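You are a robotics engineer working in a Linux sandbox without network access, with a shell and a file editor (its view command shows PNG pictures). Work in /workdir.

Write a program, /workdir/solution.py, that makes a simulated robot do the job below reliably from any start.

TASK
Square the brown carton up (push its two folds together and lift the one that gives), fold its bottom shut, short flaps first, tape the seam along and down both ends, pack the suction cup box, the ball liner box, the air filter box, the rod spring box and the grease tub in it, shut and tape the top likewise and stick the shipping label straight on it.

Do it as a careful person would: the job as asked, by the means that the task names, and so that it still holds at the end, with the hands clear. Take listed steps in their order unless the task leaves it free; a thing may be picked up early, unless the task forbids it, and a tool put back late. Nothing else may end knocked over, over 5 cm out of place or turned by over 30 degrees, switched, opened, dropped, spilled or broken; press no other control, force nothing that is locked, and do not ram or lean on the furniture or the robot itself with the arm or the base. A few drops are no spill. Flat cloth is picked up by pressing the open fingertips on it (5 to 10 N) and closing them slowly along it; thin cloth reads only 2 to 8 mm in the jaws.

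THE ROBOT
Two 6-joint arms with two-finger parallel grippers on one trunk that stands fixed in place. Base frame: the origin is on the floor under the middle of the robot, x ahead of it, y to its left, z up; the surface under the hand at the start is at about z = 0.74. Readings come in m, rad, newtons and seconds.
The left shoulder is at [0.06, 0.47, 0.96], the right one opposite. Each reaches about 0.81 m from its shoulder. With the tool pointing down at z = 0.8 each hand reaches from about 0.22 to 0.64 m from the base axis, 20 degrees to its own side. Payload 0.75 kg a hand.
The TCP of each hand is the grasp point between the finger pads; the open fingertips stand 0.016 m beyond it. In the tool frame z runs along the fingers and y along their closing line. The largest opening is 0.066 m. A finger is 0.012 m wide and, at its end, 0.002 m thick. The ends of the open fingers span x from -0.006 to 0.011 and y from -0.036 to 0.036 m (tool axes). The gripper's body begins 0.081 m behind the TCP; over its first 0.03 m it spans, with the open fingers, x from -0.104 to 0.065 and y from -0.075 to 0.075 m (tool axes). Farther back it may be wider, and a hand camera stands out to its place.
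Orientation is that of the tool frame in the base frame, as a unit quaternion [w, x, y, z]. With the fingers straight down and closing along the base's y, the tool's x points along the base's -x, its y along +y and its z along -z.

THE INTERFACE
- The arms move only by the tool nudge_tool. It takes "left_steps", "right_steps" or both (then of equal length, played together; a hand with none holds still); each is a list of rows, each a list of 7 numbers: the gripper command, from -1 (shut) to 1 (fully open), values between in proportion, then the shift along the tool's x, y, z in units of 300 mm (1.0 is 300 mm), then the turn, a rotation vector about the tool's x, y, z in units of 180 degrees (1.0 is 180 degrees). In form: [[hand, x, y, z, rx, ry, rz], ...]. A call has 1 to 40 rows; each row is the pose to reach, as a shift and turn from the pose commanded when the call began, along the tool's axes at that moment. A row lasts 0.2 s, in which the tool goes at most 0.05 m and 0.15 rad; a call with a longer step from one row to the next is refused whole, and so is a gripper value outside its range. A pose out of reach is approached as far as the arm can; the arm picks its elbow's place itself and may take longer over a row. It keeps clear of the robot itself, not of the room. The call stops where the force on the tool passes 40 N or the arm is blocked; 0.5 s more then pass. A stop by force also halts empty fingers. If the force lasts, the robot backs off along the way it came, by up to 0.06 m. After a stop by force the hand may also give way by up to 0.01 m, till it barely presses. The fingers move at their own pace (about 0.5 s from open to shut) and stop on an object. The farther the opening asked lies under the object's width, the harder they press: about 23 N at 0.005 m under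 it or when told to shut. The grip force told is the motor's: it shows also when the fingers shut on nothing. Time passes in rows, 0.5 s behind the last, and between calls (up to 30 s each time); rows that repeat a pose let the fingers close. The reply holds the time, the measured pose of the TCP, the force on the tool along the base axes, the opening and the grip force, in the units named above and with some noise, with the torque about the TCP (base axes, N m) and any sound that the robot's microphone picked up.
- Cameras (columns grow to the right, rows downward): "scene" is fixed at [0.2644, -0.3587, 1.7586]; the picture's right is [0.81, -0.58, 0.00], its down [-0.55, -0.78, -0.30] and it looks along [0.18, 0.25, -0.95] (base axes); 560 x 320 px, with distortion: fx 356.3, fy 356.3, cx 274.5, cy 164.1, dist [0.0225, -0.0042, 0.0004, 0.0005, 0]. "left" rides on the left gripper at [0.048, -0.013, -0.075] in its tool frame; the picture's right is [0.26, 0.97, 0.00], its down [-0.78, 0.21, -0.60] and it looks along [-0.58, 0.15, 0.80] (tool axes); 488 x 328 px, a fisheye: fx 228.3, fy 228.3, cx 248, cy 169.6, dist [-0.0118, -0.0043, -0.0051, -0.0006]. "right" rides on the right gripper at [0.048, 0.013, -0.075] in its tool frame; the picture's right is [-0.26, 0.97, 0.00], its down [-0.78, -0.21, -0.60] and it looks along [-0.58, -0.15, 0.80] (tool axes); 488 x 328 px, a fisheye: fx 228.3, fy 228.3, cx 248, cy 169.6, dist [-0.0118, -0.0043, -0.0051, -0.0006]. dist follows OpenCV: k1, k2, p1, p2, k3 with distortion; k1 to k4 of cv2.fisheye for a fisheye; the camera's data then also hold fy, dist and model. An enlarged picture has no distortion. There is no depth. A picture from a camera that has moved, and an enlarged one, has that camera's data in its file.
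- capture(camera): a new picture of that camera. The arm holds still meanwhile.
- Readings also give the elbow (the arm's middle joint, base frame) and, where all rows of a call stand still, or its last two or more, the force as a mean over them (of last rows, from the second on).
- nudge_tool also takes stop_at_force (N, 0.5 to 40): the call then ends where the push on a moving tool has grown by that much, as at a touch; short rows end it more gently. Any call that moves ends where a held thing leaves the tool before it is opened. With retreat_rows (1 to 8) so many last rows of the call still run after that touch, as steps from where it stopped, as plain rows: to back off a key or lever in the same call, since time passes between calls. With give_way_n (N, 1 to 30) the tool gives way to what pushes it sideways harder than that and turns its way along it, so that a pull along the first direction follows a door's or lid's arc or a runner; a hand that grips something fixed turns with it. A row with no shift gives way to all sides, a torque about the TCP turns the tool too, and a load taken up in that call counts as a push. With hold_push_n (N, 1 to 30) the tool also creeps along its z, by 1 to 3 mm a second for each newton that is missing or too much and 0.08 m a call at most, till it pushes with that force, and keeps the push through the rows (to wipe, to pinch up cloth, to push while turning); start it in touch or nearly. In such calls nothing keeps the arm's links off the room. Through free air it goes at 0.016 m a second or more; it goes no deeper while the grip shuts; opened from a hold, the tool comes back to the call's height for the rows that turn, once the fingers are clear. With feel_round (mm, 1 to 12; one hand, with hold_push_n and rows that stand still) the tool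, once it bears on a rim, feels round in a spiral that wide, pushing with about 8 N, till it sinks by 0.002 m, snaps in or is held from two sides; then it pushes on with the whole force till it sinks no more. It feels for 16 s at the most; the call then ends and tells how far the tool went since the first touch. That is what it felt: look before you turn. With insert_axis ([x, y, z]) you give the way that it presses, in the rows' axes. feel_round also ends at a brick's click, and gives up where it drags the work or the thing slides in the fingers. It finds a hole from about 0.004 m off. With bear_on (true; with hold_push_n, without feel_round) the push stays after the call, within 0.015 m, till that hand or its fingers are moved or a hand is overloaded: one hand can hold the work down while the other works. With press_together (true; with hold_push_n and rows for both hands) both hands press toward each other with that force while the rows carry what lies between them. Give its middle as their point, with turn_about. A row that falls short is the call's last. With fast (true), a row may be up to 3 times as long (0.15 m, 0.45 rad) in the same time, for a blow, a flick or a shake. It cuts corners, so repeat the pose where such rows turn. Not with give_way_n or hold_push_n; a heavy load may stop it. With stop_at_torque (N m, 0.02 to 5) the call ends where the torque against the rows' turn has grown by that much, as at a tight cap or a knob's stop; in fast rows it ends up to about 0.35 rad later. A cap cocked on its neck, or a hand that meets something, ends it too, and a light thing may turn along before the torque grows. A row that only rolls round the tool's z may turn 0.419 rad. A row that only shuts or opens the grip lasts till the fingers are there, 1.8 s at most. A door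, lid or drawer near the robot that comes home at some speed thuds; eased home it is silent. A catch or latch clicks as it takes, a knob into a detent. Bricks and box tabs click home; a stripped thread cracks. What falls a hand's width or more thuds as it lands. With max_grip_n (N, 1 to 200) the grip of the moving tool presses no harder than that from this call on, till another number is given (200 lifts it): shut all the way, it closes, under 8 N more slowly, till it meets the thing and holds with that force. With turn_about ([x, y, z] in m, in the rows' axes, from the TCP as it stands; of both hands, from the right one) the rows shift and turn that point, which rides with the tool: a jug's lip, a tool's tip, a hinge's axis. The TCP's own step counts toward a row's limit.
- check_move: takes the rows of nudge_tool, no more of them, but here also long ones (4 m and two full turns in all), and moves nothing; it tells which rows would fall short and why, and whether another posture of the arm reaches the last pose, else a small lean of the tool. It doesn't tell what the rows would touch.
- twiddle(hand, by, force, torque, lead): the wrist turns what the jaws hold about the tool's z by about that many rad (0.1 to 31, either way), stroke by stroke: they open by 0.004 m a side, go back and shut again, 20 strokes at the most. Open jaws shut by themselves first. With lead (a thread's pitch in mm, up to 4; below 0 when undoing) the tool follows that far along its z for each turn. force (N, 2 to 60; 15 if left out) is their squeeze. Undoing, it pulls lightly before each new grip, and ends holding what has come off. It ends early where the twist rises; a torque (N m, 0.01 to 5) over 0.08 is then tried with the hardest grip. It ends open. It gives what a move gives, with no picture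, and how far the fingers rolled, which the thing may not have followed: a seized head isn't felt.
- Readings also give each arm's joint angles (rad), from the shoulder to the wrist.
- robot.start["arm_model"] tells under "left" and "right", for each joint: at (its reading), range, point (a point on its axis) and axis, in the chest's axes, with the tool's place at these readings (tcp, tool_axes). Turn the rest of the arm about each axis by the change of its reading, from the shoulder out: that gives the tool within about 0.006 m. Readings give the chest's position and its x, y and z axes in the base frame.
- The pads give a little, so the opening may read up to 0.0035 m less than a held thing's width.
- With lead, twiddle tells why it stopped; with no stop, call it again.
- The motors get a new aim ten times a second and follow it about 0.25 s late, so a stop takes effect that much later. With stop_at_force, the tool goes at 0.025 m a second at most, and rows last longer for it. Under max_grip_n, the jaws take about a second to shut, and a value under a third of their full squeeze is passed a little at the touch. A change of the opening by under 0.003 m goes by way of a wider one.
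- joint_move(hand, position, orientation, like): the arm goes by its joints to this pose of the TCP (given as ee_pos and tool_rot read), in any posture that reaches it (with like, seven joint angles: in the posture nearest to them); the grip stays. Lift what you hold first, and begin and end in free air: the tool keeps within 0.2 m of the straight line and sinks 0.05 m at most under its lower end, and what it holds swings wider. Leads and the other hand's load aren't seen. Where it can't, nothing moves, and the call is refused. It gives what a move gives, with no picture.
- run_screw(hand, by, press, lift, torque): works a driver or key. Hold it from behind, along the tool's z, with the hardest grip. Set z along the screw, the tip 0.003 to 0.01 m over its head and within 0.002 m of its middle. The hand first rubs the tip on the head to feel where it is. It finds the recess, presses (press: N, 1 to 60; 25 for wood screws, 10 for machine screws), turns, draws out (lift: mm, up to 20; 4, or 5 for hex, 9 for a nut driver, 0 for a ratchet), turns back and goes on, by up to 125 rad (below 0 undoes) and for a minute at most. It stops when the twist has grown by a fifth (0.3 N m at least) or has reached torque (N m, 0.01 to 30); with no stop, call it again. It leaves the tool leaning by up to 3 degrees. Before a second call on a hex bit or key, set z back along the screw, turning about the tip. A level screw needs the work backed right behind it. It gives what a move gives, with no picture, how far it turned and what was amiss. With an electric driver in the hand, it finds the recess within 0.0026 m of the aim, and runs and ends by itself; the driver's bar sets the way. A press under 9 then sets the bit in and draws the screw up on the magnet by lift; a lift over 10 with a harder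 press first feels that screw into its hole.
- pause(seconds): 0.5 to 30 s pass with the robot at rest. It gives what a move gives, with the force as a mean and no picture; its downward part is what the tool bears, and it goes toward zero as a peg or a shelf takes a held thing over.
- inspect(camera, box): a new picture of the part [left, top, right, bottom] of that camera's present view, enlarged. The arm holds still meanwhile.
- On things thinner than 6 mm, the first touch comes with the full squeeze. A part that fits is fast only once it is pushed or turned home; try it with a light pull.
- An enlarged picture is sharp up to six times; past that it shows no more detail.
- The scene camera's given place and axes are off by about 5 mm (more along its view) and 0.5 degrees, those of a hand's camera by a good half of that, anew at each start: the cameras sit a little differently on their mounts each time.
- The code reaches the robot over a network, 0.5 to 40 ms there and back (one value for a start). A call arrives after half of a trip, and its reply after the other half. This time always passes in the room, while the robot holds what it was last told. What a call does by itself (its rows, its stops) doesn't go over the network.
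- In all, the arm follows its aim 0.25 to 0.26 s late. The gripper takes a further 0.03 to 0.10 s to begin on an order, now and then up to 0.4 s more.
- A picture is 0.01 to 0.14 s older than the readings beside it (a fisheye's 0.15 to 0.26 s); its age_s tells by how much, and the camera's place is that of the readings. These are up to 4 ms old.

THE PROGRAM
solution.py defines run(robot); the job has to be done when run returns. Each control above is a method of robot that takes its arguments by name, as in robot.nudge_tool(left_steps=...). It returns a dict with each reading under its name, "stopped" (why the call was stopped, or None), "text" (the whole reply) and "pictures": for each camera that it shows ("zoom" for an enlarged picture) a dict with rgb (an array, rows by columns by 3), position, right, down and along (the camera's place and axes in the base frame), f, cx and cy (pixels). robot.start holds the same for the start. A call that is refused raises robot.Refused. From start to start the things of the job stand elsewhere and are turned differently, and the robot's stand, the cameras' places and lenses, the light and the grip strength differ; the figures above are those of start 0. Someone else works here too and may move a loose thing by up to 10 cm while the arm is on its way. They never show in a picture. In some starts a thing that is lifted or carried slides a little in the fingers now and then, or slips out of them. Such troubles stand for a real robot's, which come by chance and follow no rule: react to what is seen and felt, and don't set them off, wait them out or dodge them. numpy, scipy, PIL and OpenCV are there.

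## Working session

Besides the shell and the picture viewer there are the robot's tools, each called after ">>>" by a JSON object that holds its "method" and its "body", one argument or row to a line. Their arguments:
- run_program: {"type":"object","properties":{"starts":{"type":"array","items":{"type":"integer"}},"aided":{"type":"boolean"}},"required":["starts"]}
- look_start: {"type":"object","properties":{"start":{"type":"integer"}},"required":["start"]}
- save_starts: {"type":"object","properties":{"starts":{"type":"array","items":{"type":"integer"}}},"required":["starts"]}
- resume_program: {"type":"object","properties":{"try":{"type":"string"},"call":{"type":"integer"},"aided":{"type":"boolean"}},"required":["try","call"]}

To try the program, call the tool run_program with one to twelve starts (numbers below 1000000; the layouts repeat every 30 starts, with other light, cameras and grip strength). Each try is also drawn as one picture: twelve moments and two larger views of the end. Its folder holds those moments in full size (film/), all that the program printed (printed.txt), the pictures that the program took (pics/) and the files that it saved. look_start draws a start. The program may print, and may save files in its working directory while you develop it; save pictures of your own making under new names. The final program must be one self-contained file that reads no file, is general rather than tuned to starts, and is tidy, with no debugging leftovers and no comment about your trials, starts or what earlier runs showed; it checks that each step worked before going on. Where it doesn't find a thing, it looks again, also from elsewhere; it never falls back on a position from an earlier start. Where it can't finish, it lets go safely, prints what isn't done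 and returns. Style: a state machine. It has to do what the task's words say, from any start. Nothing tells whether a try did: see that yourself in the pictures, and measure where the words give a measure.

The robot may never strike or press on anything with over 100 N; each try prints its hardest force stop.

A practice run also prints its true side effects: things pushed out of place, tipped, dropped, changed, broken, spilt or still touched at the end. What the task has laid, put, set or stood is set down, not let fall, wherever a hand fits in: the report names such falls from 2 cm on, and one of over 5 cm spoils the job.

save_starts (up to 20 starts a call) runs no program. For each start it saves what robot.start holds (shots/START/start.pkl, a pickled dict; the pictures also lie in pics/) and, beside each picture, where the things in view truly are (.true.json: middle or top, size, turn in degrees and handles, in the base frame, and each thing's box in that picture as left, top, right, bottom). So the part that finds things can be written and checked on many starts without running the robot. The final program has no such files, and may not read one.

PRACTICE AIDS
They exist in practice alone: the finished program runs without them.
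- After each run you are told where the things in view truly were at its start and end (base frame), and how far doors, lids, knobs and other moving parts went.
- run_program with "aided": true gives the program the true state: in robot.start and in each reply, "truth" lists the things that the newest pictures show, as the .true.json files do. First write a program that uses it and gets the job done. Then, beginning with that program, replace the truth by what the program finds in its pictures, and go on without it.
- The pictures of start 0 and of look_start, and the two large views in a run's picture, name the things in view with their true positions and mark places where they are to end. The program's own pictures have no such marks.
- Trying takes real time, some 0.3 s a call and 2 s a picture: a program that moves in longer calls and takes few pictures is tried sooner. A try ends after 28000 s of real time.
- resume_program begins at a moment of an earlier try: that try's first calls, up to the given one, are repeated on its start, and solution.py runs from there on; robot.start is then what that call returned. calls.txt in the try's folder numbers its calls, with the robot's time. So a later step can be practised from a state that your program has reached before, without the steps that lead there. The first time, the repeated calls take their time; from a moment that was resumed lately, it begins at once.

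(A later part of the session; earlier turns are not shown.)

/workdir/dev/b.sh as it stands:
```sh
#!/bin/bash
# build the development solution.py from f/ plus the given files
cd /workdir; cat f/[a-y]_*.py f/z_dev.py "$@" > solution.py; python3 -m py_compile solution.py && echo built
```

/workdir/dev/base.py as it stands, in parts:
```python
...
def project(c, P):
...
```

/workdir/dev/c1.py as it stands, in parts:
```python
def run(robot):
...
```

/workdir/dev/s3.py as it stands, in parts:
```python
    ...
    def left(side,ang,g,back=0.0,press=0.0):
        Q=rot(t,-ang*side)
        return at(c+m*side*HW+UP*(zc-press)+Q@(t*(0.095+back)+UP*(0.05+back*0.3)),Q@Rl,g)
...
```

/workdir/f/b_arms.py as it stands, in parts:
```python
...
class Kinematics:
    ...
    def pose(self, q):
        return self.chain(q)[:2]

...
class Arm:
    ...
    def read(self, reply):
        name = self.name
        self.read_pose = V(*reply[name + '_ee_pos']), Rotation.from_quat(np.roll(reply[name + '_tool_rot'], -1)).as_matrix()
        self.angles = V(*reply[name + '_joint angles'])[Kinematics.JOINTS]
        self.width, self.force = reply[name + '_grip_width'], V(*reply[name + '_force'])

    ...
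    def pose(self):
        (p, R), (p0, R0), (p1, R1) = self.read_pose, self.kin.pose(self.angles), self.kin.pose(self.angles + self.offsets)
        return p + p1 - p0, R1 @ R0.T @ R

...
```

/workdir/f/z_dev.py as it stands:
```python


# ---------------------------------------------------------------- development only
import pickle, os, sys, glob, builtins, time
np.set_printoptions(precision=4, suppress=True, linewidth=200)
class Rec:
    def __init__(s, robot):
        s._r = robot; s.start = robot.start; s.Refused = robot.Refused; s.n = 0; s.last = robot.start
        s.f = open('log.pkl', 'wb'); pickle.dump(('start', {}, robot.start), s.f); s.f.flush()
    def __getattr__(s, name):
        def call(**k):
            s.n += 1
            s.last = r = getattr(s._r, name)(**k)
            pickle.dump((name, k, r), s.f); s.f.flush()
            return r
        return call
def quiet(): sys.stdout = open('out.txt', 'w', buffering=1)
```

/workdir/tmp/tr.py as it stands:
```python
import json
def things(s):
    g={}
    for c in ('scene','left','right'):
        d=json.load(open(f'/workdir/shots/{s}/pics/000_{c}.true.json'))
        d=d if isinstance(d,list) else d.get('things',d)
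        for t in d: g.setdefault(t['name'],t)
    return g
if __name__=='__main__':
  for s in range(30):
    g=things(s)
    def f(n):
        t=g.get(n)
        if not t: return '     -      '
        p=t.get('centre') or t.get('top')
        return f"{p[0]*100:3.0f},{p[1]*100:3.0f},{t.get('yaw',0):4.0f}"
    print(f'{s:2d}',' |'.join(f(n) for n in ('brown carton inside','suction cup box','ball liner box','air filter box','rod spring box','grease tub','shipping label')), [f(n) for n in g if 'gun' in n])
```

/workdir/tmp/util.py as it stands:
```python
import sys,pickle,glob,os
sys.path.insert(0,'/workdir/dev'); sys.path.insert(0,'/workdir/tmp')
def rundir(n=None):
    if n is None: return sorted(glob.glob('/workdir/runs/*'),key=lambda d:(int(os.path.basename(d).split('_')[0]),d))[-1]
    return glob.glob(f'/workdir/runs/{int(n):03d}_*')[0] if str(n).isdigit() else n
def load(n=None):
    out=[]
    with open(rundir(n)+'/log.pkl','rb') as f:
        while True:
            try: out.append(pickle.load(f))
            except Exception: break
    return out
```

>>> {"method": "run_program", "body": {
  "starts": [9,1,18,16,21,12,23,2],
  "aided": true
}}

```text
start 9: the program ran to its end; ended at 325 s after 151 calls; force stops 0; side effects: none; picture: runs/062_start9/film.png
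truly, at the start (base frame, m): suction cup box middle [0.324, 0.103, 0.76], turned -176.0 degrees; brown carton inside top [0.365, -0.095, 0.823], turned -90.0 degrees; ball liner box middle [0.295, 0.19, 0.755], turned -90.0 degrees; air filter box middle [0.44, 0.096, 0.76], turned 127.0 degrees; rod spring box middle [0.471, 0.218, 0.754], turned 67.0 degrees; grease tub middle [0.386, 0.185, 0.759], turned -86.0 degrees; shipping label middle [0.59, 0.14, 0.815], turned -90.0 degrees; brown carton front bottom flap middle [0.319, -0.095, 0.742], turned to 0.0 degrees (shut 90.0, open 0.0); brown carton left bottom flap middle [0.323, -0.06, 0.748], turned to 0.0 degrees (shut 90.0, open 0.0); brown carton back bottom flap middle [0.319, -0.255, 0.751], turned to 0.0 degrees (shut 90.0, open 0.0); brown carton left wall middle [0.41, -0.06, 0.748], turned to 2.0 degrees (shut 90.0, open 0.0); brown carton back wall middle [0.41, -0.255, 0.751], turned to 178.0 degrees (shut 90.0, open 0.0); brown carton left top flap middle [0.497, -0.06, 0.748], turned to 0.0 degrees (shut 90.0, open 0.0); brown carton front top flap middle [0.501, -0.095, 0.742], turned to 0.0 degrees (shut 90.0, open 0.0); brown carton back top flap middle [0.501, -0.255, 0.751], turned to 0.0 degrees (shut 90.0, open 0.0); folded teal t-shirt middle [0.386, 0.41, 0.791], turned -90.0 degrees
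truly, at the end (base frame, m): suction cup box middle [0.324, 0.103, 0.76], turned -176.0 degrees; brown carton inside top [0.365, -0.095, 0.823], turned -90.0 degrees; ball liner box middle [0.295, 0.19, 0.755], turned -90.0 degrees; air filter box middle [0.44, 0.096, 0.76], turned 127.0 degrees; rod spring box middle [0.471, 0.218, 0.754], turned 67.0 degrees; grease tub middle [0.386, 0.185, 0.759], turned -86.0 degrees; shipping label middle [0.59, 0.14, 0.815], turned -90.0 degrees; folded teal t-shirt middle [0.386, 0.41, 0.791], turned -90.0 degrees; folded teal t-shirt middle [0.387, 0.405, 0.771], turned -89.0 degrees; folded teal t-shirt middle [0.385, 0.412, 0.75], turned -91.0 degrees; red tape gun middle [0.434, -0.486, 0.769], turned 10.0 degrees; brown carton back bottom flap middle [0.319, -0.255, 0.751], turned to 0.0 degrees (shut 90.0, open 0.0); brown carton back wall middle [0.41, -0.255, 0.751], turned to 178.0 degrees (shut 90.0, open 0.0)
truly, parts that move: brown carton front bottom flap turns from 90 (shut) to 0 (open) degrees: 0 at the start, 0 to 0 on the way, 0 at the end; brown carton left bottom flap turns from 90 (shut) to 0 (open) degrees: 0 at the start, 0 to 0 on the way, 0 at the end; brown carton back bottom flap turns from 90 (shut) to 0 (open) degrees: 0 at the start, 0 to 0 on the way, 0 at the end; brown carton left wall turns from 90 (shut) to 0 (open) degrees: 2 at the start, 2 to 2 on the way, 2 at the end; brown carton back wall turns from 90 (shut) to 0 (open) degrees: 178 at the start, 178 to 178 on the way, 178 at the end; brown carton left top flap turns from 90 (shut) to 0 (open) degrees: 0 at the start, 0 to 0 on the way, 0 at the end; brown carton front top flap turns from 90 (shut) to 0 (open) degrees: 0 at the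 start, 0 to 0 on the way, 0 at the end; brown carton back top flap turns from 90 (shut) to 0 (open) degrees: 0 at the start, 0 to 0 on the way, 0 at the end

start 1: the program ran to its end; ended at 171 s after 156 calls; force stops 1, the hardest at 41 N; side effects: none; picture: runs/062_start1/film.png
truly, at the start (base frame, m): brown carton middle [0.326, -0.138, 0.742], turned -73.0 degrees; suction cup box middle [0.342, 0.079, 0.76], turned -104.0 degrees; brown carton inside top [0.283, -0.151, 0.823], turned -73.0 degrees; ball liner box middle [0.371, 0.169, 0.755], turned 50.0 degrees; air filter box middle [0.447, 0.057, 0.76], turned 29.0 degrees; rod spring box middle [0.538, 0.034, 0.754], turned -8.0 degrees; grease tub middle [0.512, 0.147, 0.759], turned 83.0 degrees; shipping label middle [0.642, 0.089, 0.815], turned -65.0 degrees; brown carton back wall middle [0.372, -0.291, 0.751], turned to 178.0 degrees (shut 90.0, open 0.0); brown carton left top flap middle [0.399, -0.079, 0.748], turned to 0.0 degrees (shut 90.0, open 0.0); brown carton back top flap middle [0.459, -0.264, 0.751], turned to 0.0 degrees (shut 90.0, open 0.0); brown carton left wall middle [0.316, -0.104, 0.748], turned to 2.0 degrees (shut 90.0, open 0.0); brown carton back bottom flap middle [0.284, -0.317, 0.751], turned to 0.0 degrees (shut 90.0, open 0.0); brown carton front top flap middle [0.413, -0.111, 0.742], turned to 0.0 degrees (shut 90.0, open 0.0); brown carton front bottom flap middle [0.238, -0.164, 0.742], turned to 0.0 degrees (shut 90.0, open 0.0); brown carton left bottom flap middle [0.232, -0.129, 0.748], turned to 0.0 degrees (shut 90.0, open 0.0)
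truly, at the end (base frame, m): brown carton middle [0.326, -0.138, 0.742], turned -73.0 degrees; suction cup box middle [0.342, 0.079, 0.76], turned -104.0 degrees; brown carton inside top [0.283, -0.151, 0.823], turned -73.0 degrees; ball liner box middle [0.371, 0.169, 0.755], turned 50.0 degrees; air filter box middle [0.447, 0.057, 0.76], turned 29.0 degrees; rod spring box middle [0.538, 0.034, 0.754], turned -8.0 degrees; grease tub middle [0.512, 0.147, 0.759], turned 83.0 degrees; shipping label middle [0.642, 0.089, 0.815], turned -65.0 degrees; folded teal t-shirt middle [0.383, 0.361, 0.791], turned -90.0 degrees; brown carton back bottom flap middle [0.284, -0.317, 0.751], turned to 0.0 degrees (shut 90.0, open 0.0); folded teal t-shirt middle [0.386, 0.356, 0.771], turned -89.0 degrees; folded teal t-shirt middle [0.384, 0.363, 0.75], turned -91.0 degrees; brown carton back wall middle [0.372, -0.291, 0.751], turned to 178.0 degrees (shut 90.0, open 0.0); red tape gun middle [0.499, -0.527, 0.769], turned -6.0 degrees
truly, parts that move: brown carton back wall turns from 90 (shut) to 0 (open) degrees: 178 at the start, 178 to 178 on the way, 178 at the end; brown carton left top flap turns from 90 (shut) to 0 (open) degrees: 0 at the start, 0 to 0 on the way, 0 at the end; brown carton back top flap turns from 90 (shut) to 0 (open) degrees: 0 at the start, 0 to 0 on the way, 0 at the end; brown carton left wall turns from 90 (shut) to 0 (open) degrees: 2 at the start, 2 to 2 on the way, 2 at the end; brown carton back bottom flap turns from 90 (shut) to 0 (open) degrees: 0 at the start, 0 to 0 on the way, 0 at the end; brown carton front top flap turns from 90 (shut) to 0 (open) degrees: 0 at the start, 0 to 0 on the way, 0 at the end; brown carton front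 bottom flap turns from 90 (shut) to 0 (open) degrees: 0 at the start, 0 to 0 on the way, 0 at the end; brown carton left bottom flap turns from 90 (shut) to 0 (open) degrees: 0 at the start, 0 to 0 on the way, 0 at the end

start 18: the program ran to its end; ended at 145 s after 141 calls; force stops 0; side effects: none; picture: runs/062_start18/film.png
truly, at the start (base frame, m): suction cup box middle [0.331, 0.119, 0.76], turned -119.0 degrees; brown carton inside top [0.423, -0.113, 0.823], turned -88.0 degrees; ball liner box middle [0.482, 0.217, 0.755], turned 37.0 degrees; air filter box middle [0.539, 0.122, 0.76], turned -66.0 degrees; rod spring box middle [0.444, 0.125, 0.754], turned 83.0 degrees; grease tub middle [0.388, 0.22, 0.759], turned -143.0 degrees; shipping label middle [0.662, 0.149, 0.815], turned -67.0 degrees; brown carton left bottom flap middle [0.379, -0.08, 0.748], turned to 0.0 degrees (shut 90.0, open 0.0); brown carton front bottom flap middle [0.377, -0.115, 0.742], turned to 0.0 degrees (shut 90.0, open 0.0); brown carton left wall middle [0.467, -0.077, 0.748], turned to 2.0 degrees (shut 90.0, open 0.0); folded teal t-shirt middle [0.436, 0.41, 0.791], turned -90.0 degrees; folded teal t-shirt middle [0.437, 0.405, 0.771], turned -89.0 degrees; brown carton back bottom flap middle [0.383, -0.275, 0.751], turned to 0.0 degrees (shut 90.0, open 0.0); folded teal t-shirt middle [0.435, 0.412, 0.75], turned -91.0 degrees; brown carton left top flap middle [0.554, -0.073, 0.748], turned to 0.0 degrees (shut 90.0, open 0.0); brown carton back wall middle [0.474, -0.271, 0.751], turned to 178.0 degrees (shut 90.0, open 0.0)
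truly, at the end (base frame, m): brown carton middle [0.48, -0.114, 0.742], turned -88.0 degrees; suction cup box middle [0.331, 0.119, 0.76], turned -119.0 degrees; brown carton inside top [0.435, -0.116, 0.823], turned -88.0 degrees; ball liner box middle [0.482, 0.217, 0.755], turned 37.0 degrees; air filter box middle [0.539, 0.122, 0.76], turned -66.0 degrees; rod spring box middle [0.444, 0.125, 0.754], turned 83.0 degrees; grease tub middle [0.388, 0.22, 0.759], turned -143.0 degrees; shipping label middle [0.662, 0.149, 0.815], turned -67.0 degrees; folded teal t-shirt middle [0.436, 0.41, 0.791], turned -90.0 degrees; folded teal t-shirt middle [0.437, 0.405, 0.771], turned -89.0 degrees; folded teal t-shirt middle [0.435, 0.412, 0.75], turned -91.0 degrees; brown carton back bottom flap middle [0.394, -0.277, 0.751], turned to 0.4 degrees (shut 90.0, open 0.0); red tape gun middle [0.511, -0.51, 0.769], turned 15.0 degrees
truly, parts that move: brown carton left bottom flap turns from 90 (shut) to 0 (open) degrees: 0 at the start, 0 to 0.5 on the way, 0.3 at the end; brown carton front bottom flap turns from 90 (shut) to 0 (open) degrees: 0 at the start, -0.1 to 0.1 on the way, -0 at the end; brown carton left wall turns from 90 (shut) to 0 (open) degrees: 2 at the start, 2 to 2 on the way, 2 at the end; brown carton back bottom flap turns from 90 (shut) to 0 (open) degrees: 0 at the start, 0 to 0.5 on the way, 0.4 at the end; brown carton left top flap turns from 90 (shut) to 0 (open) degrees: 0 at the start, 0 to 0.3 on the way, 0.3 at the end; brown carton back wall turns from 90 (shut) to 0 (open) degrees: 178 at the start, 178 to 178 on the way, 178 at the end; brown carton front top flap turns from 90 (shut) to 0 (open) degrees: 0 at the start, 0 to 0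 on the way, 0 at the end; brown carton back top flap turns from 90 (shut) to 0 (open) degrees: 0 at the start, 0 to 0.5 on the way, 0.5 at the end

start 16: the program ran to its end; ended at 183 s after 161 calls; force stops 0; side effects: none; picture: runs/062_start16/film.png
truly, at the start (base frame, m): suction cup box middle [0.341, 0.056, 0.76], turned -8.0 degrees; brown carton inside top [0.451, -0.116, 0.823], turned -124.0 degrees; ball liner box middle [0.523, 0.191, 0.755], turned -67.0 degrees; air filter box middle [0.422, 0.101, 0.76], turned 81.0 degrees; rod spring box middle [0.405, 0.203, 0.754], turned -95.0 degrees; grease tub middle [0.308, -0.03, 0.759], turned 161.0 degrees; shipping label middle [0.641, 0.153, 0.815], turned -92.0 degrees; brown carton back bottom flap middle [0.322, -0.222, 0.751], turned to 0.0 degrees (shut 90.0, open 0.0); brown carton front bottom flap middle [0.412, -0.089, 0.742], turned to 0.0 degrees (shut 90.0, open 0.0); brown carton left bottom flap middle [0.435, -0.063, 0.748], turned to 0.0 degrees (shut 90.0, open 0.0); brown carton back wall middle [0.398, -0.273, 0.751], turned to 178.0 degrees (shut 90.0, open 0.0); brown carton left wall middle [0.507, -0.111, 0.748], turned to 2.0 degrees (shut 90.0, open 0.0); brown carton back top flap middle [0.474, -0.324, 0.751], turned to 0.0 degrees (shut 90.0, open 0.0); folded teal t-shirt middle [0.436, 0.41, 0.791], turned -90.0 degrees; brown carton front top flap middle [0.563, -0.192, 0.742], turned to 0.0 degrees (shut 90.0, open 0.0); brown carton left top flap middle [0.58, -0.16, 0.748], turned to 0.0 degrees (shut 90.0, open 0.0)
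truly, at the end (base frame, m): suction cup box middle [0.341, 0.056, 0.76], turned -8.0 degrees; brown carton inside top [0.451, -0.116, 0.823], turned -124.0 degrees; ball liner box middle [0.523, 0.191, 0.755], turned -67.0 degrees; air filter box middle [0.422, 0.101, 0.76], turned 81.0 degrees; rod spring box middle [0.405, 0.203, 0.754], turned -95.0 degrees; grease tub middle [0.308, -0.03, 0.759], turned 161.0 degrees; shipping label middle [0.641, 0.153, 0.815], turned -92.0 degrees; folded teal t-shirt middle [0.436, 0.41, 0.791], turned -90.0 degrees; folded teal t-shirt middle [0.437, 0.405, 0.771], turned -89.0 degrees; folded teal t-shirt middle [0.435, 0.412, 0.75], turned -91.0 degrees; brown carton right wall middle [0.378, -0.302, 0.745], turned to 2.0 degrees (shut 90.0, open 0.0); brown carton right bottom flap middle [0.306, -0.253, 0.745], turned to -0.0 degrees (shut 90.0, open 0.0); brown carton back wall middle [0.398, -0.273, 0.751], turned to 178.0 degrees (shut 90.0, open 0.0); brown carton back bottom flap middle [0.322, -0.222, 0.751], turned to 0.0 degrees (shut 90.0, open 0.0); red tape gun middle [0.491, -0.462, 0.769], turned 0.0 degrees; brown carton back top flap middle [0.474, -0.324, 0.751], turned to 0.0 degrees (shut 90.0, open 0.0)
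truly, parts that move: brown carton back bottom flap turns from 90 (shut) to 0 (open) degrees: 0 at the start, 0 to 0 on the way, 0 at the end; brown carton front bottom flap turns from 90 (shut) to 0 (open) degrees: 0 at the start, 0 to 0 on the way, 0 at the end; brown carton left bottom flap turns from 90 (shut) to 0 (open) degrees: 0 at the start, 0 to 0 on the way, 0 at the end; brown carton back wall turns from 90 (shut) to 0 (open) degrees: 178 at the start, 178 to 178 on the way, 178 at the end; brown carton left wall turns from 90 (shut) to 0 (open) degrees: 2 at the start, 2 to 2 on the way, 2 at the end; brown carton back top flap turns from 90 (shut) to 0 (open) degrees: 0 at the start, 0 to 0 on the way, 0 at the end; brown carton front top flap turns from 90 (shut) to 0 (open) degrees: 0 at the start, 0 to 0 on the way, 0 at the end; brown carton left top flap turns from 90 (shut) to 0 (open) degrees: 0 at the start, 0 to 0 on the way, 0 at the end

start 21: the program ran to its end; ended at 177 s after 155 calls; force stops 0; side effects: none; picture: runs/062_start21/film.png
truly, at the start (base frame, m): suction cup box middle [0.518, 0.084, 0.76], turned -144.0 degrees; brown carton inside top [0.429, -0.126, 0.823], turned -85.0 degrees; ball liner box middle [0.29, 0.198, 0.755], turned 122.0 degrees; air filter box middle [0.54, 0.24, 0.76], turned 88.0 degrees; rod spring box middle [0.353, 0.1, 0.754], turned 92.0 degrees; grease tub middle [0.441, 0.169, 0.759], turned 0.0 degrees; shipping label middle [0.631, 0.12, 0.815], turned -113.0 degrees; brown carton left bottom flap middle [0.383, -0.095, 0.748], turned to 0.0 degrees (shut 90.0, open 0.0); brown carton front bottom flap middle [0.383, -0.13, 0.742], turned to 0.0 degrees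 (shut 90.0, open 0.0); brown carton left wall middle [0.47, -0.087, 0.748], turned to 2.0 degrees (shut 90.0, open 0.0); brown carton back bottom flap middle [0.397, -0.29, 0.751], turned to 0.0 degrees (shut 90.0, open 0.0); brown carton back wall middle [0.488, -0.281, 0.751], turned to 178.0 degrees (shut 90.0, open 0.0); brown carton left top flap middle [0.557, -0.079, 0.748], turned to 0.0 degrees (shut 90.0, open 0.0); brown carton front top flap middle [0.564, -0.114, 0.742], turned to 0.0 degrees (shut 90.0, open 0.0); brown carton back top flap middle [0.579, -0.273, 0.751], turned to 0.0 degrees (shut 90.0, open 0.0); folded teal t-shirt middle [0.386, 0.41, 0.791], turned -90.0 degrees
truly, at the end (base frame, m): brown carton middle [0.473, -0.122, 0.742], turned -85.0 degrees; suction cup box middle [0.518, 0.084, 0.76], turned -144.0 degrees; brown carton inside top [0.429, -0.126, 0.823], turned -85.0 degrees; ball liner box middle [0.29, 0.198, 0.755], turned 122.0 degrees; air filter box middle [0.54, 0.24, 0.76], turned 88.0 degrees; rod spring box middle [0.268, 0.062, 0.754], turned 93.0 degrees; grease tub middle [0.441, 0.169, 0.759], turned 0.0 degrees; shipping label middle [0.631, 0.12, 0.815], turned -113.0 degrees; folded teal t-shirt middle [0.386, 0.41, 0.791], turned -90.0 degrees; folded teal t-shirt middle [0.387, 0.405, 0.771], turned -89.0 degrees; folded teal t-shirt middle [0.385, 0.412, 0.75], turned -91.0 degrees; red tape gun middle [0.444, -0.48, 0.769], turned -8.0 degrees; brown carton back bottom flap middle [0.397, -0.29, 0.751], turned to 0.0 degrees (shut 90.0, open 0.0)
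truly, parts that move: brown carton left bottom flap turns from 90 (shut) to 0 (open) degrees: 0 at the start, 0 to 0 on the way, 0 at the end; brown carton front bottom flap turns from 90 (shut) to 0 (open) degrees: 0 at the start, 0 to 0 on the way, 0 at the end; brown carton left wall turns from 90 (shut) to 0 (open) degrees: 2 at the start, 2 to 2 on the way, 2 at the end; brown carton back bottom flap turns from 90 (shut) to 0 (open) degrees: 0 at the start, 0 to 0 on the way, 0 at the end; brown carton back wall turns from 90 (shut) to 0 (open) degrees: 178 at the start, 178 to 178 on the way, 178 at the end; brown carton left top flap turns from 90 (shut) to 0 (open) degrees: 0 at the start, 0 to 0 on the way, 0 at the end; brown carton front top flap turns from 90 (shut) to 0 (open) degrees: 0 at the start, 0 to 0 on the way, 0 at the end; brown carton back top flap turns from 90 (shut) to 0 (open) degrees: 0 at the start, 0 to 0 on the way, 0 at the end

start 12: the program ran to its end; ended at 156 s after 146 calls; force stops 0; side effects: none; picture: runs/062_start12/film.png
truly, at the start (base frame, m): brown carton middle [0.395, -0.179, 0.742], turned -92.0 degrees; suction cup box middle [0.344, 0.15, 0.76], turned -64.0 degrees; brown carton inside top [0.35, -0.178, 0.823], turned -92.0 degrees; ball liner box middle [0.508, -0.009, 0.755], turned -29.0 degrees; air filter box middle [0.423, 0.031, 0.76], turned -112.0 degrees; rod spring box middle [0.306, -0.004, 0.754], turned -53.0 degrees; grease tub middle [0.483, 0.141, 0.759], turned -99.0 degrees; shipping label middle [0.626, 0.12, 0.815], turned -64.0 degrees; brown carton back top flap middle [0.481, -0.342, 0.751], turned to 0.0 degrees (shut 90.0, open 0.0); brown carton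 back wall middle [0.39, -0.339, 0.751], turned to 178.0 degrees (shut 90.0, open 0.0); brown carton front top flap middle [0.486, -0.182, 0.742], turned to 0.0 degrees (shut 90.0, open 0.0); brown carton left top flap middle [0.483, -0.147, 0.748], turned to 0.0 degrees (shut 90.0, open 0.0); brown carton left wall middle [0.396, -0.144, 0.748], turned to 2.0 degrees (shut 90.0, open 0.0); brown carton back bottom flap middle [0.298, -0.336, 0.751], turned to 0.0 degrees (shut 90.0, open 0.0); brown carton front bottom flap middle [0.303, -0.176, 0.742], turned to 0.0 degrees (shut 90.0, open 0.0); brown carton left bottom flap middle [0.308, -0.141, 0.748], turned to 0.0 degrees (shut 90.0, open 0.0)
truly, at the end (base frame, m): brown carton middle [0.395, -0.179, 0.742], turned -92.0 degrees; suction cup box middle [0.344, 0.15, 0.76], turned -64.0 degrees; brown carton inside top [0.35, -0.178, 0.823], turned -92.0 degrees; ball liner box middle [0.508, -0.009, 0.755], turned -29.0 degrees; air filter box middle [0.423, 0.031, 0.76], turned -112.0 degrees; rod spring box middle [0.306, -0.004, 0.754], turned -53.0 degrees; grease tub middle [0.483, 0.141, 0.759], turned -99.0 degrees; shipping label middle [0.626, 0.12, 0.815], turned -64.0 degrees; folded teal t-shirt middle [0.387, 0.36, 0.791], turned -90.0 degrees; brown carton back bottom flap middle [0.298, -0.336, 0.751], turned to 0.0 degrees (shut 90.0, open 0.0); folded teal t-shirt middle [0.387, 0.355, 0.771], turned -89.0 degrees; folded teal t-shirt middle [0.385, 0.362, 0.75], turned -91.0 degrees; brown carton back wall middle [0.39, -0.339, 0.751], turned to 178.0 degrees (shut 90.0, open 0.0); red tape gun middle [0.482, -0.517, 0.769], turned -2.0 degrees; brown carton back top flap middle [0.481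, -0.342, 0.751], turned to 0.0 degrees (shut 90.0, open 0.0)
truly, parts that move: brown carton back top flap turns from 90 (shut) to 0 (open) degrees: 0 at the start, 0 to 0 on the way, 0 at the end; brown carton back wall turns from 90 (shut) to 0 (open) degrees: 178 at the start, 178 to 178 on the way, 178 at the end; brown carton front top flap turns from 90 (shut) to 0 (open) degrees: 0 at the start, 0 to 0 on the way, 0 at the end; brown carton left top flap turns from 90 (shut) to 0 (open) degrees: 0 at the start, 0 to 0 on the way, 0 at the end; brown carton left wall turns from 90 (shut) to 0 (open) degrees: 2 at the start, 2 to 2 on the way, 2 at the end; brown carton back bottom flap turns from 90 (shut) to 0 (open) degrees: 0 at the start, 0 to 0 on the way, 0 at the end; brown carton front bottom flap turns from 90 (shut) to 0 (open) degrees: 0 at the start, 0 to 0 on the way, 0 at the end; brown carton left bottom flap turns from 90 (shut) to 0 (open) degrees: 0 at the start, 0 to 0 on the way, 0 at the end

start 23: the program ran to its end; ended at 166 s after 153 calls; force stops 0; side effects: none; picture: runs/062_start23/film.png
truly, at the start (base frame, m): brown carton middle [0.407, -0.186, 0.742], turned -62.0 degrees; suction cup box middle [0.508, 0.06, 0.76], turned -179.0 degrees; brown carton inside top [0.367, -0.207, 0.823], turned -62.0 degrees; ball liner box middle [0.386, 0.187, 0.755], turned 102.0 degrees; air filter box middle [0.488, 0.158, 0.76], turned -67.0 degrees; rod spring box middle [0.415, 0.045, 0.754], turned 23.0 degrees; grease tub middle [0.295, 0.087, 0.759], turned -67.0 degrees; shipping label middle [0.622, 0.056, 0.815], turned -66.0 degrees; folded teal t-shirt middle [0.386, 0.36, 0.791], turned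 -90.0 degrees; brown carton left bottom flap middle [0.313, -0.196, 0.748], turned to 0.0 degrees (shut 90.0, open 0.0); folded teal t-shirt middle [0.387, 0.355, 0.771], turned -89.0 degrees; brown carton left wall middle [0.39, -0.155, 0.748], turned to 2.0 degrees (shut 90.0, open 0.0); brown carton front bottom flap middle [0.326, -0.229, 0.742], turned to 0.0 degrees (shut 90.0, open 0.0); folded teal t-shirt middle [0.385, 0.362, 0.75], turned -91.0 degrees; brown carton left top flap middle [0.467, -0.114, 0.748], turned to 0.0 degrees (shut 90.0, open 0.0); brown carton front top flap middle [0.487, -0.143, 0.742], turned to 0.0 degrees (shut 90.0, open 0.0)
truly, at the end (base frame, m): brown carton middle [0.407, -0.186, 0.742], turned -62.0 degrees; suction cup box middle [0.508, 0.06, 0.76], turned -179.0 degrees; brown carton inside top [0.367, -0.207, 0.823], turned -62.0 degrees; ball liner box middle [0.386, 0.187, 0.755], turned 102.0 degrees; air filter box middle [0.517, 0.169, 0.76], turned -51.0 degrees; rod spring box middle [0.415, 0.045, 0.754], turned 23.0 degrees; grease tub middle [0.295, 0.087, 0.759], turned -67.0 degrees; shipping label middle [0.622, 0.056, 0.815], turned -66.0 degrees; folded teal t-shirt middle [0.386, 0.36, 0.791], turned -90.0 degrees; folded teal t-shirt middle [0.387, 0.355, 0.771], turned -89.0 degrees; folded teal t-shirt middle [0.385, 0.362, 0.75], turned -91.0 degrees; brown carton back bottom flap middle [0.401, -0.37, 0.751], turned to 0.0 degrees (shut 90.0, open 0.0); brown carton front bottom flap middle [0.326, -0.229, 0.742], turned to 0.0 degrees (shut 90.0, open 0.0); brown carton left bottom flap middle [0.313, -0.196, 0.748], turned to 0.0 degrees (shut 90.0, open 0.0); brown carton back wall middle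 [0.482, -0.327, 0.751], turned to 178.0 degrees (shut 90.0, open 0.0); red tape gun middle [0.508, -0.56, 0.769], turned 17.0 degrees
truly, parts that move: brown carton left bottom flap turns from 90 (shut) to 0 (open) degrees: 0 at the start, 0 to 0 on the way, 0 at the end; brown carton left wall turns from 90 (shut) to 0 (open) degrees: 2 at the start, 2 to 2 on the way, 2 at the end; brown carton front bottom flap turns from 90 (shut) to 0 (open) degrees: 0 at the start, 0 to 0 on the way, 0 at the end; brown carton left top flap turns from 90 (shut) to 0 (open) degrees: 0 at the start, 0 to 0 on the way, 0 at the end; brown carton front top flap turns from 90 (shut) to 0 (open) degrees: 0 at the start, 0 to 0 on the way, 0 at the end; brown carton back bottom flap turns from 90 (shut) to 0 (open) degrees: 0 at the start, 0 to 0 on the way, 0 at the end; brown carton back wall turns from 90 (shut) to 0 (open) degrees: 178 at the start, 178 to 178 on the way, 178 at the end; brown carton back top flap turns from 90 (shut) to 0 (open) degrees: 0 at the start, 0 to 0 on the way, 0 at the end

start 2: the simulator could not run this start; take another
```

```bash
cd /workdir
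grep -H wall runs/062_*/out.txt; ls -la --time-style=full-iso runs/062_start*/film.png | awk '{print $7,$9}'
```

```text
runs/062_start1/out.txt:wall 1798069398.2871957
runs/062_start1/out.txt:wall 1798069586.3849778 188.09778261184692
runs/062_start12/out.txt:wall 1798069368.1953993
runs/062_start12/out.txt:wall 1798069554.78282 186.58742117881775
runs/062_start16/out.txt:wall 1798069367.7929003
runs/062_start16/out.txt:wall 1798069576.1644945 208.3715946674347
runs/062_start18/out.txt:wall 1798069368.067402
runs/062_start18/out.txt:wall 1798069546.72268 178.65527844429016
runs/062_start2/out.txt:wall 1798069366.4754443
runs/062_start21/out.txt:wall 1798069400.7108343
runs/062_start21/out.txt:wall 1798069585.9825368 185.27170276641846
runs/062_start23/out.txt:wall 1798069400.9470067
runs/062_start23/out.txt:wall 1798069577.9142408 176.96723437309265
runs/062_start9/out.txt:wall 1798069401.236332
runs/062_start9/out.txt:wall 1798072768.5613678 3367.325036048889
00:00:00.000000000 runs/062_start1/film.png
00:00:00.000000000 runs/062_start12/film.png
00:00:00.000000000 runs/062_start16/film.png
00:00:00.000000000 runs/062_start18/film.png
00:00:00.000000000 runs/062_start21/film.png
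00:00:00.000000000 runs/062_start23/film.png
00:00:00.000000000 runs/062_start9/film.png
```

```bash
cd /workdir; tail -3 runs/062_start2/out.txt | cut -c1-150; ls runs/062_start2; grep -c touch runs/062_start2/out.txt; python3 - <<'E'
import sys; sys.path.insert(0,'tmp')
from util import *
L=load('/workdir/runs/062_start9'); t=0
for i,(n,k,r) in enumerate(L):
    if 'clock' in r:
        if r['clock']-t>15: print(i,n,k.get('hand'),t,r['clock'])
        t=r['clock']
E
timeout 40 python3 tmp/fake.py 2 | tail -2 | cut -c1-120; echo "dry rc ${PIPESTATUS[0]}"
```

```text
99 pose right [ 0.1623  0.0293  2.4375 -1.5013 -0.2729  1.5555]
101 pose right [ 0.5596  0.1643  2.0552 -1.5578  0.663   2.4176]
103 pose right [ 1.3067  0.6925  1.4812 -1.3034  1.2396  1.6833]
log.pkl
out.txt
pics
printed.txt
solution.py
12
39 joint_move left 31.8 63.3
48 joint_move left 73.2 104.5
57 joint_move left 114.0 144.9
64 joint_move left 152.0 182.9
71 joint_move left 190.1 221.0
145 touch right 5 0.008 [ 0.4097 -0.0381  0.74  ] [-1.1124  1.3241  8.0182] [-0.5 -0.4  0.4]
wall 1798097797.2353675 2.7817161083221436
dry rc 0
```

```bash
cd /workdir
python3 - <<'E'
import re
s=open('f/z_dev.py').read()
s=s.replace("def quiet(): sys.stdout = open('out.txt', 'w', buffering=1)","""def quiet(limit=2100):
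    import threading
    sys.stdout = open('out.txt', 'w', buffering=1)
    def bark(): print('WATCHDOG'); os._exit(1)
    t = threading.Timer(limit, bark); t.daemon = True; t.start()""")
open('f/z_dev.py','w').write(s)
E
cat > tmp/cal0.py <<'E'
import sys; sys.path.insert(0,'/workdir/tmp')
from util import *
import numpy as np, cv2
ims=[]
for s,ks in ((9,(0,3,12)),(18,(1,4,14)),(16,(2,5,16)),(21,(0,6,18))):
    L=load(f'/workdir/runs/062_start{s}')
    Z=[r['pictures']['zoom'] for n,k,r in L if n=='inspect'][4:]
    for k in ks: ims.append(cv2.resize(Z[k]['rgb'][...,::-1],(560,320)))
    print(Z[0]['rgb'].shape,Z[0]['f'],Z[0]['cx'],Z[0]['cy'],Z[0].keys())
cv2.imwrite('/workdir/tmp/a.png',np.vstack([np.hstack(ims[i:i+3]) for i in range(0,12,3)]))
E
python3 tmp/cal0.py; grep -h touch runs/062_start1/out.txt | cut -c1-130 | head -24
```

```text
(318, 560, 3) 1892.3 473.2 286.7 dict_keys(['position', 'right', 'down', 'along', 'f', 'cx', 'cy', 'age_s', 'rgb'])
(318, 560, 3) 1759.8 703.7 268.7 dict_keys(['position', 'right', 'down', 'along', 'f', 'cx', 'cy', 'age_s', 'rgb'])
(318, 560, 3) 1749.0 469.5 117.1 dict_keys(['position', 'right', 'down', 'along', 'f', 'cx', 'cy', 'age_s', 'rgb'])
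(318, 560, 3) 2707.2 610.6 462.1 dict_keys(['position', 'right', 'down', 'along', 'f', 'cx', 'cy', 'age_s', 'rgb'])
45 touch left 1 0.0 [0.4421 0.1933 0.7407] [-2.019   0.9395  0.7601] [-5.9  4.7  4.2]
46 touch left 1 0.008 [0.4426 0.1931 0.7406] [-1.519   0.8395  8.5601] [-10.6   7.9  17.5]
52 touch left 2 0.0 [0.4252 0.1967 0.7408] [-0.1142  0.6815  0.8312] [-1.1 -0.5  8.4]
53 touch left 2 0.008 [0.4254 0.1966 0.739 ] [0.0858 0.5815 7.0312] [-9.9  7.5 20. ]
60 touch left 3 0.0 [0.5839 0.1884 0.7408] [-0.2161  0.2084  0.8011] [-5.7  2.2  2.8]
61 touch left 3 0.008 [0.5859 0.1874 0.7395] [ 1.6839 -0.6916  7.5011] [-11.8   5.2  11.3]
62 touch left 3 0.016 [0.5877 0.1866 0.7396] [ 3.3839 -1.3916 15.5011] [-18.2  10.   21. ]
68 touch left 4 0.0 [0.4419 0.1916 0.7412] [0.4267 0.4291 1.1559] [-6.5  2.5  2.7]
69 touch left 4 0.008 [0.4424 0.1919 0.74  ] [0.9267 0.7291 7.9559] [-9.6  5.3 11.1]
70 touch left 4 0.016 [0.4426 0.1922 0.7396] [ 1.2267  1.1291 15.5559] [-14.8  11.1  23. ]
77 touch left 5 0.0 [0.5761 0.1999 0.7416] [-0.0357  1.0346  1.6497] [-3.   1.5  2.2]
78 touch left 5 0.008 [0.5759 0.2    0.7388] [-0.2357  1.1346  6.8497] [-13.2   7.8  11.2]
79 touch left 5 0.016 [0.5764 0.1995 0.7387] [ 0.2643  0.7346 14.7497] [-17.4   9.5  18.2]
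119 touch right 1 0.0 [ 0.5931 -0.2039  0.7455] [2.3641 2.0242 5.4735] [0.  0.4 2.6]
120 touch right 1 0.008 [ 0.5925 -0.2045  0.7429] [ 1.8641  1.5242 10.8735] [-11.4  -5.5  10.2]
126 touch right 2 0.0 [ 0.5345 -0.1534  0.742 ] [-0.104  -2.939   2.0445] [-6.4 -3.8  4.2]
127 touch right 2 0.008 [ 0.5348 -0.1534  0.7417] [ 0.196  -2.939   9.7445] [-15.1 -10.5  14.7]
134 touch right 3 0.0 [ 0.5006 -0.1048  0.7425] [ 0.4531 -2.3266  2.5314] [-0.3 -0.2  3.9]
135 touch right 3 0.008 [ 0.5009 -0.1048  0.7423] [ 0.8531 -2.3266 10.3314] [-10.3  -9.6  14. ]
142 touch right 4 0.0 [ 0.5428 -0.0993  0.7434] [ 2.0491 -0.3582  3.3559] [-2.2 -3.5  3.7]
143 touch right 4 0.008 [ 0.5434 -0.0986  0.7431] [ 2.5491  0.3418 11.0559] [-8.2 -8.  10.3]
150 touch right 5 0.0 [ 0.5357 -0.1191  0.7433] [1.5363 0.2834 3.2919] [-3.7 -3.1  3.7]
151 touch right 5 0.008 [ 0.5374 -0.1183  0.7432] [ 3.1363  1.0834 11.1919] [-8.1 -5.9 11.4]
```

View /workdir/tmp/a.png

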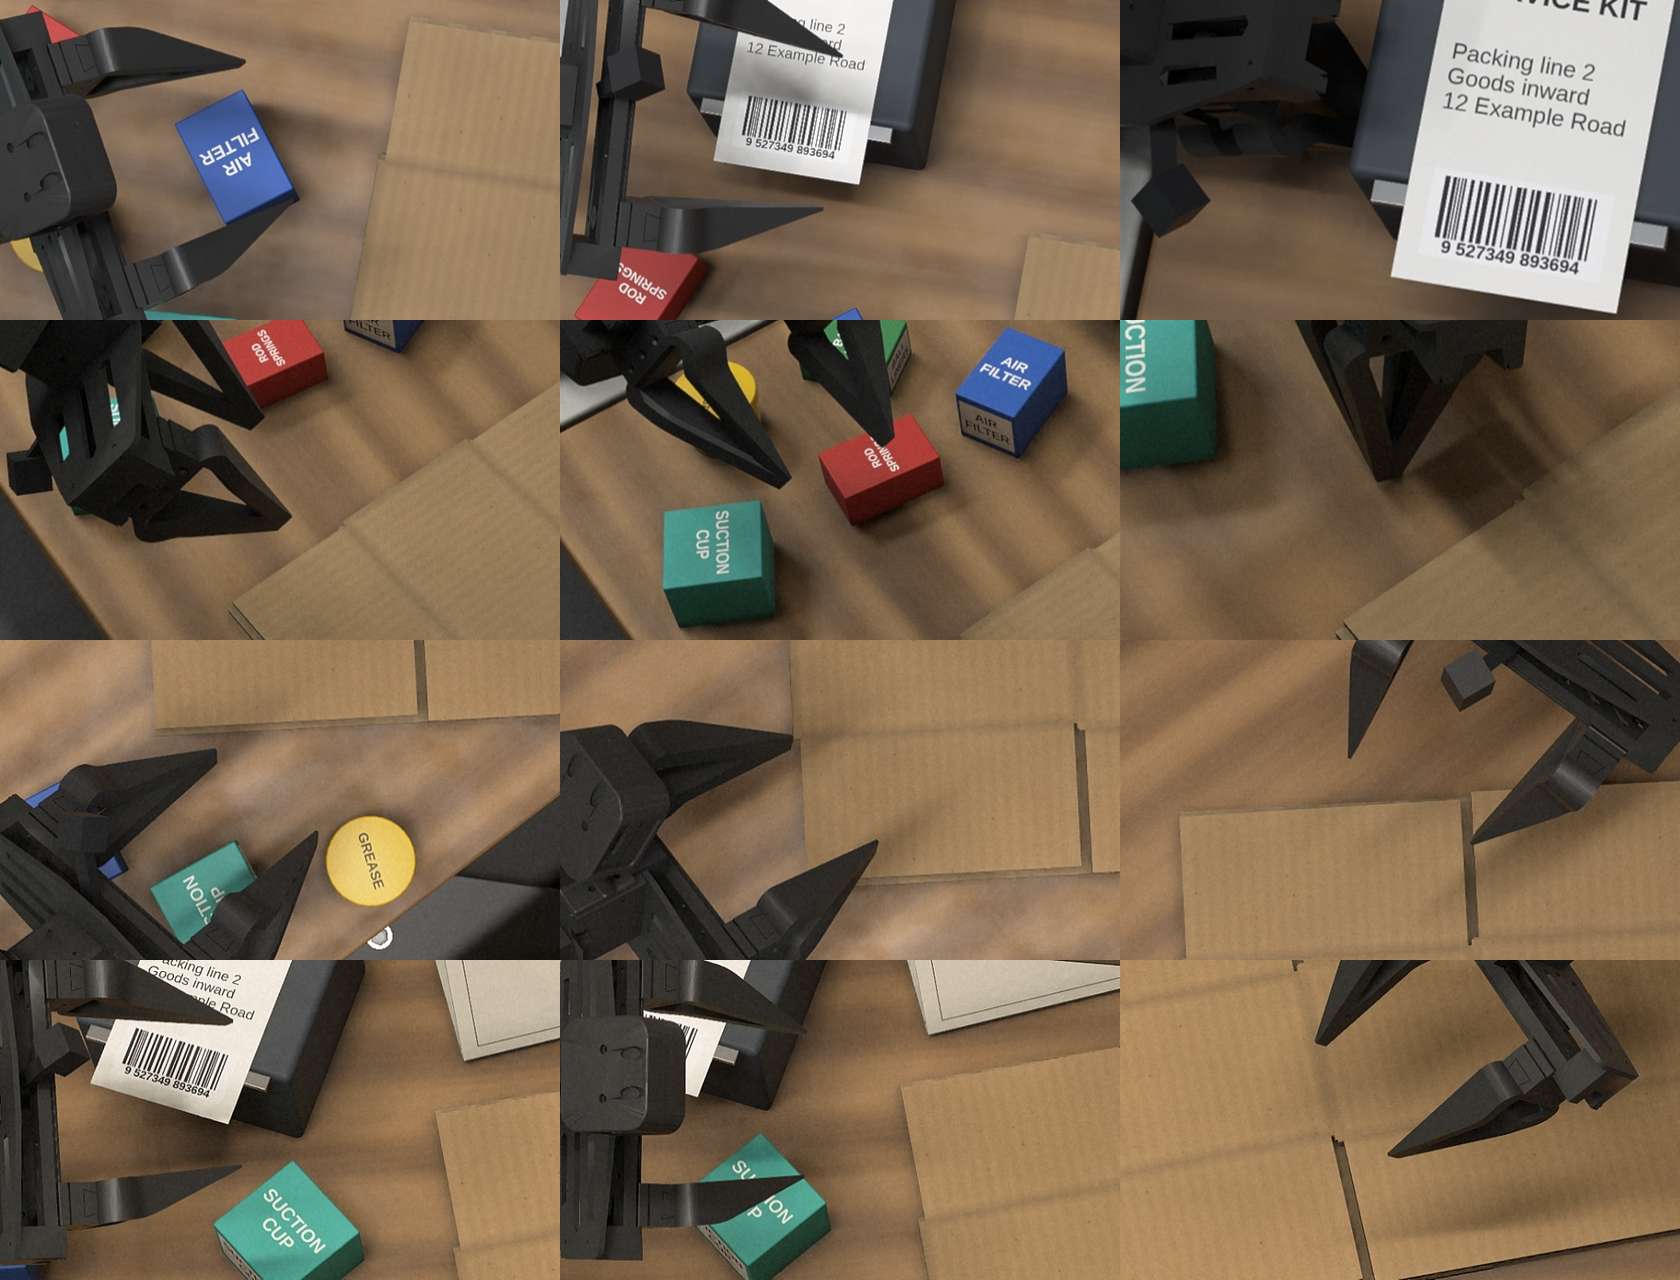

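```bash
cd /workdir; cat > tmp/cal0.py <<'E'
import sys; sys.path.insert(0,'/workdir/tmp')
from util import *
import numpy as np, cv2, pickle
from base import project
from tr import things
ims=[]
for s in (9,18,23):
    L=load(f'/workdir/runs/062_start{s}')
    Z=[r['pictures']['zoom'] for n,k,r in L if n=='inspect']
    ims.append(cv2.resize(Z[3]['rgb'][...,::-1],(560,320)))
L=load(59); Z=[r['pictures']['zoom'] for n,k,r in L if n=='inspect']
for k in (0,1,7): ims.append(cv2.resize(Z[k]['rgb'][...,::-1],(560,320)))
R=[]
for n in range(40,60):
    try: R+=[(n,r['pictures']['right']) for nn,k,r in load(n) if nn=='capture' and 'right' in r['pictures']][:1]
    except Exception: pass
print([n for n,_ in R])
for n,p in R[:3]: ims.append(cv2.resize(p['rgb'][...,::-1],(560,320)))
cv2.imwrite('/workdir/tmp/a.png',np.vstack([np.hstack(ims[i:i+3]) for i in range(0,len(ims)//3*3,3)]))
out={}
for s in range(30):
    c=pickle.load(open(f'/workdir/shots/{s}/start.pkl','rb'))['pictures']['scene']; g=things(s); im=np.log(c['rgb']+8.)
    ab=np.stack([im[...,0]-im[...,1],im[...,1]-im[...,2],im.mean(2)],-1)
    w=(ab[...,0]>0.12)&(ab[...,0]<0.45)&(ab[...,1]>0.15)&(ab[...,1]<0.7); ref=np.median(ab[w],0); out.setdefault('ref',[]).append(ref)
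    vis={t['name'] for t in (lambda d:d if isinstance(d,list) else d['things'])(__import__('json').load(open(f'/workdir/shots/{s}/pics/000_scene.true.json')))}
    for n,t in g.items():
        if n in vis and (n.endswith('box') or n in('grease tub','shipping label')):
            u,v=project(c,np.array(t['centre'])+[0,0,t['size'][2]/2]).round().astype(int); P=ab[v-4:v+5,u-4:u+5].reshape(-1,3)
            k=np.argsort(np.hypot(P[:,0],P[:,1]))[-30:]; out.setdefault(n,[]).append(np.median(P[k],0)-ref*[0,0,1])
for n,v in out.items(): print(n,np.round(np.percentile(v,[10,50,90],axis=0).T,2).tolist())
E
timeout 200 python3 tmp/cal0.py
```

```text
[40, 48, 49, 52, 59]
ref [[0.17, 0.21, 0.23], [0.25, 0.29, 0.33], [4.56, 4.65, 4.73]]
suction cup box [[-0.68, -0.59, -0.47], [0.02, 0.06, 0.1], [0.01, 0.25, 0.37]]
ball liner box [[-0.51, -0.42, -0.14], [0.15, 0.32, 0.41], [-0.16, 0.06, 0.15]]
air filter box [[-0.41, -0.32, -0.21], [-0.53, -0.46, -0.36], [0.02, 0.13, 0.19]]
rod spring box [[0.71, 0.79, 0.92], [0.03, 0.08, 0.12], [-0.09, 0.0, 0.09]]
grease tub [[0.11, 0.16, 0.2], [0.62, 0.92, 1.16], [-0.17, 0.28, 0.36]]
shipping label [[-0.04, 0.0, 0.02], [-0.0, 0.02, 0.05], [0.69, 0.74, 0.83]]
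```

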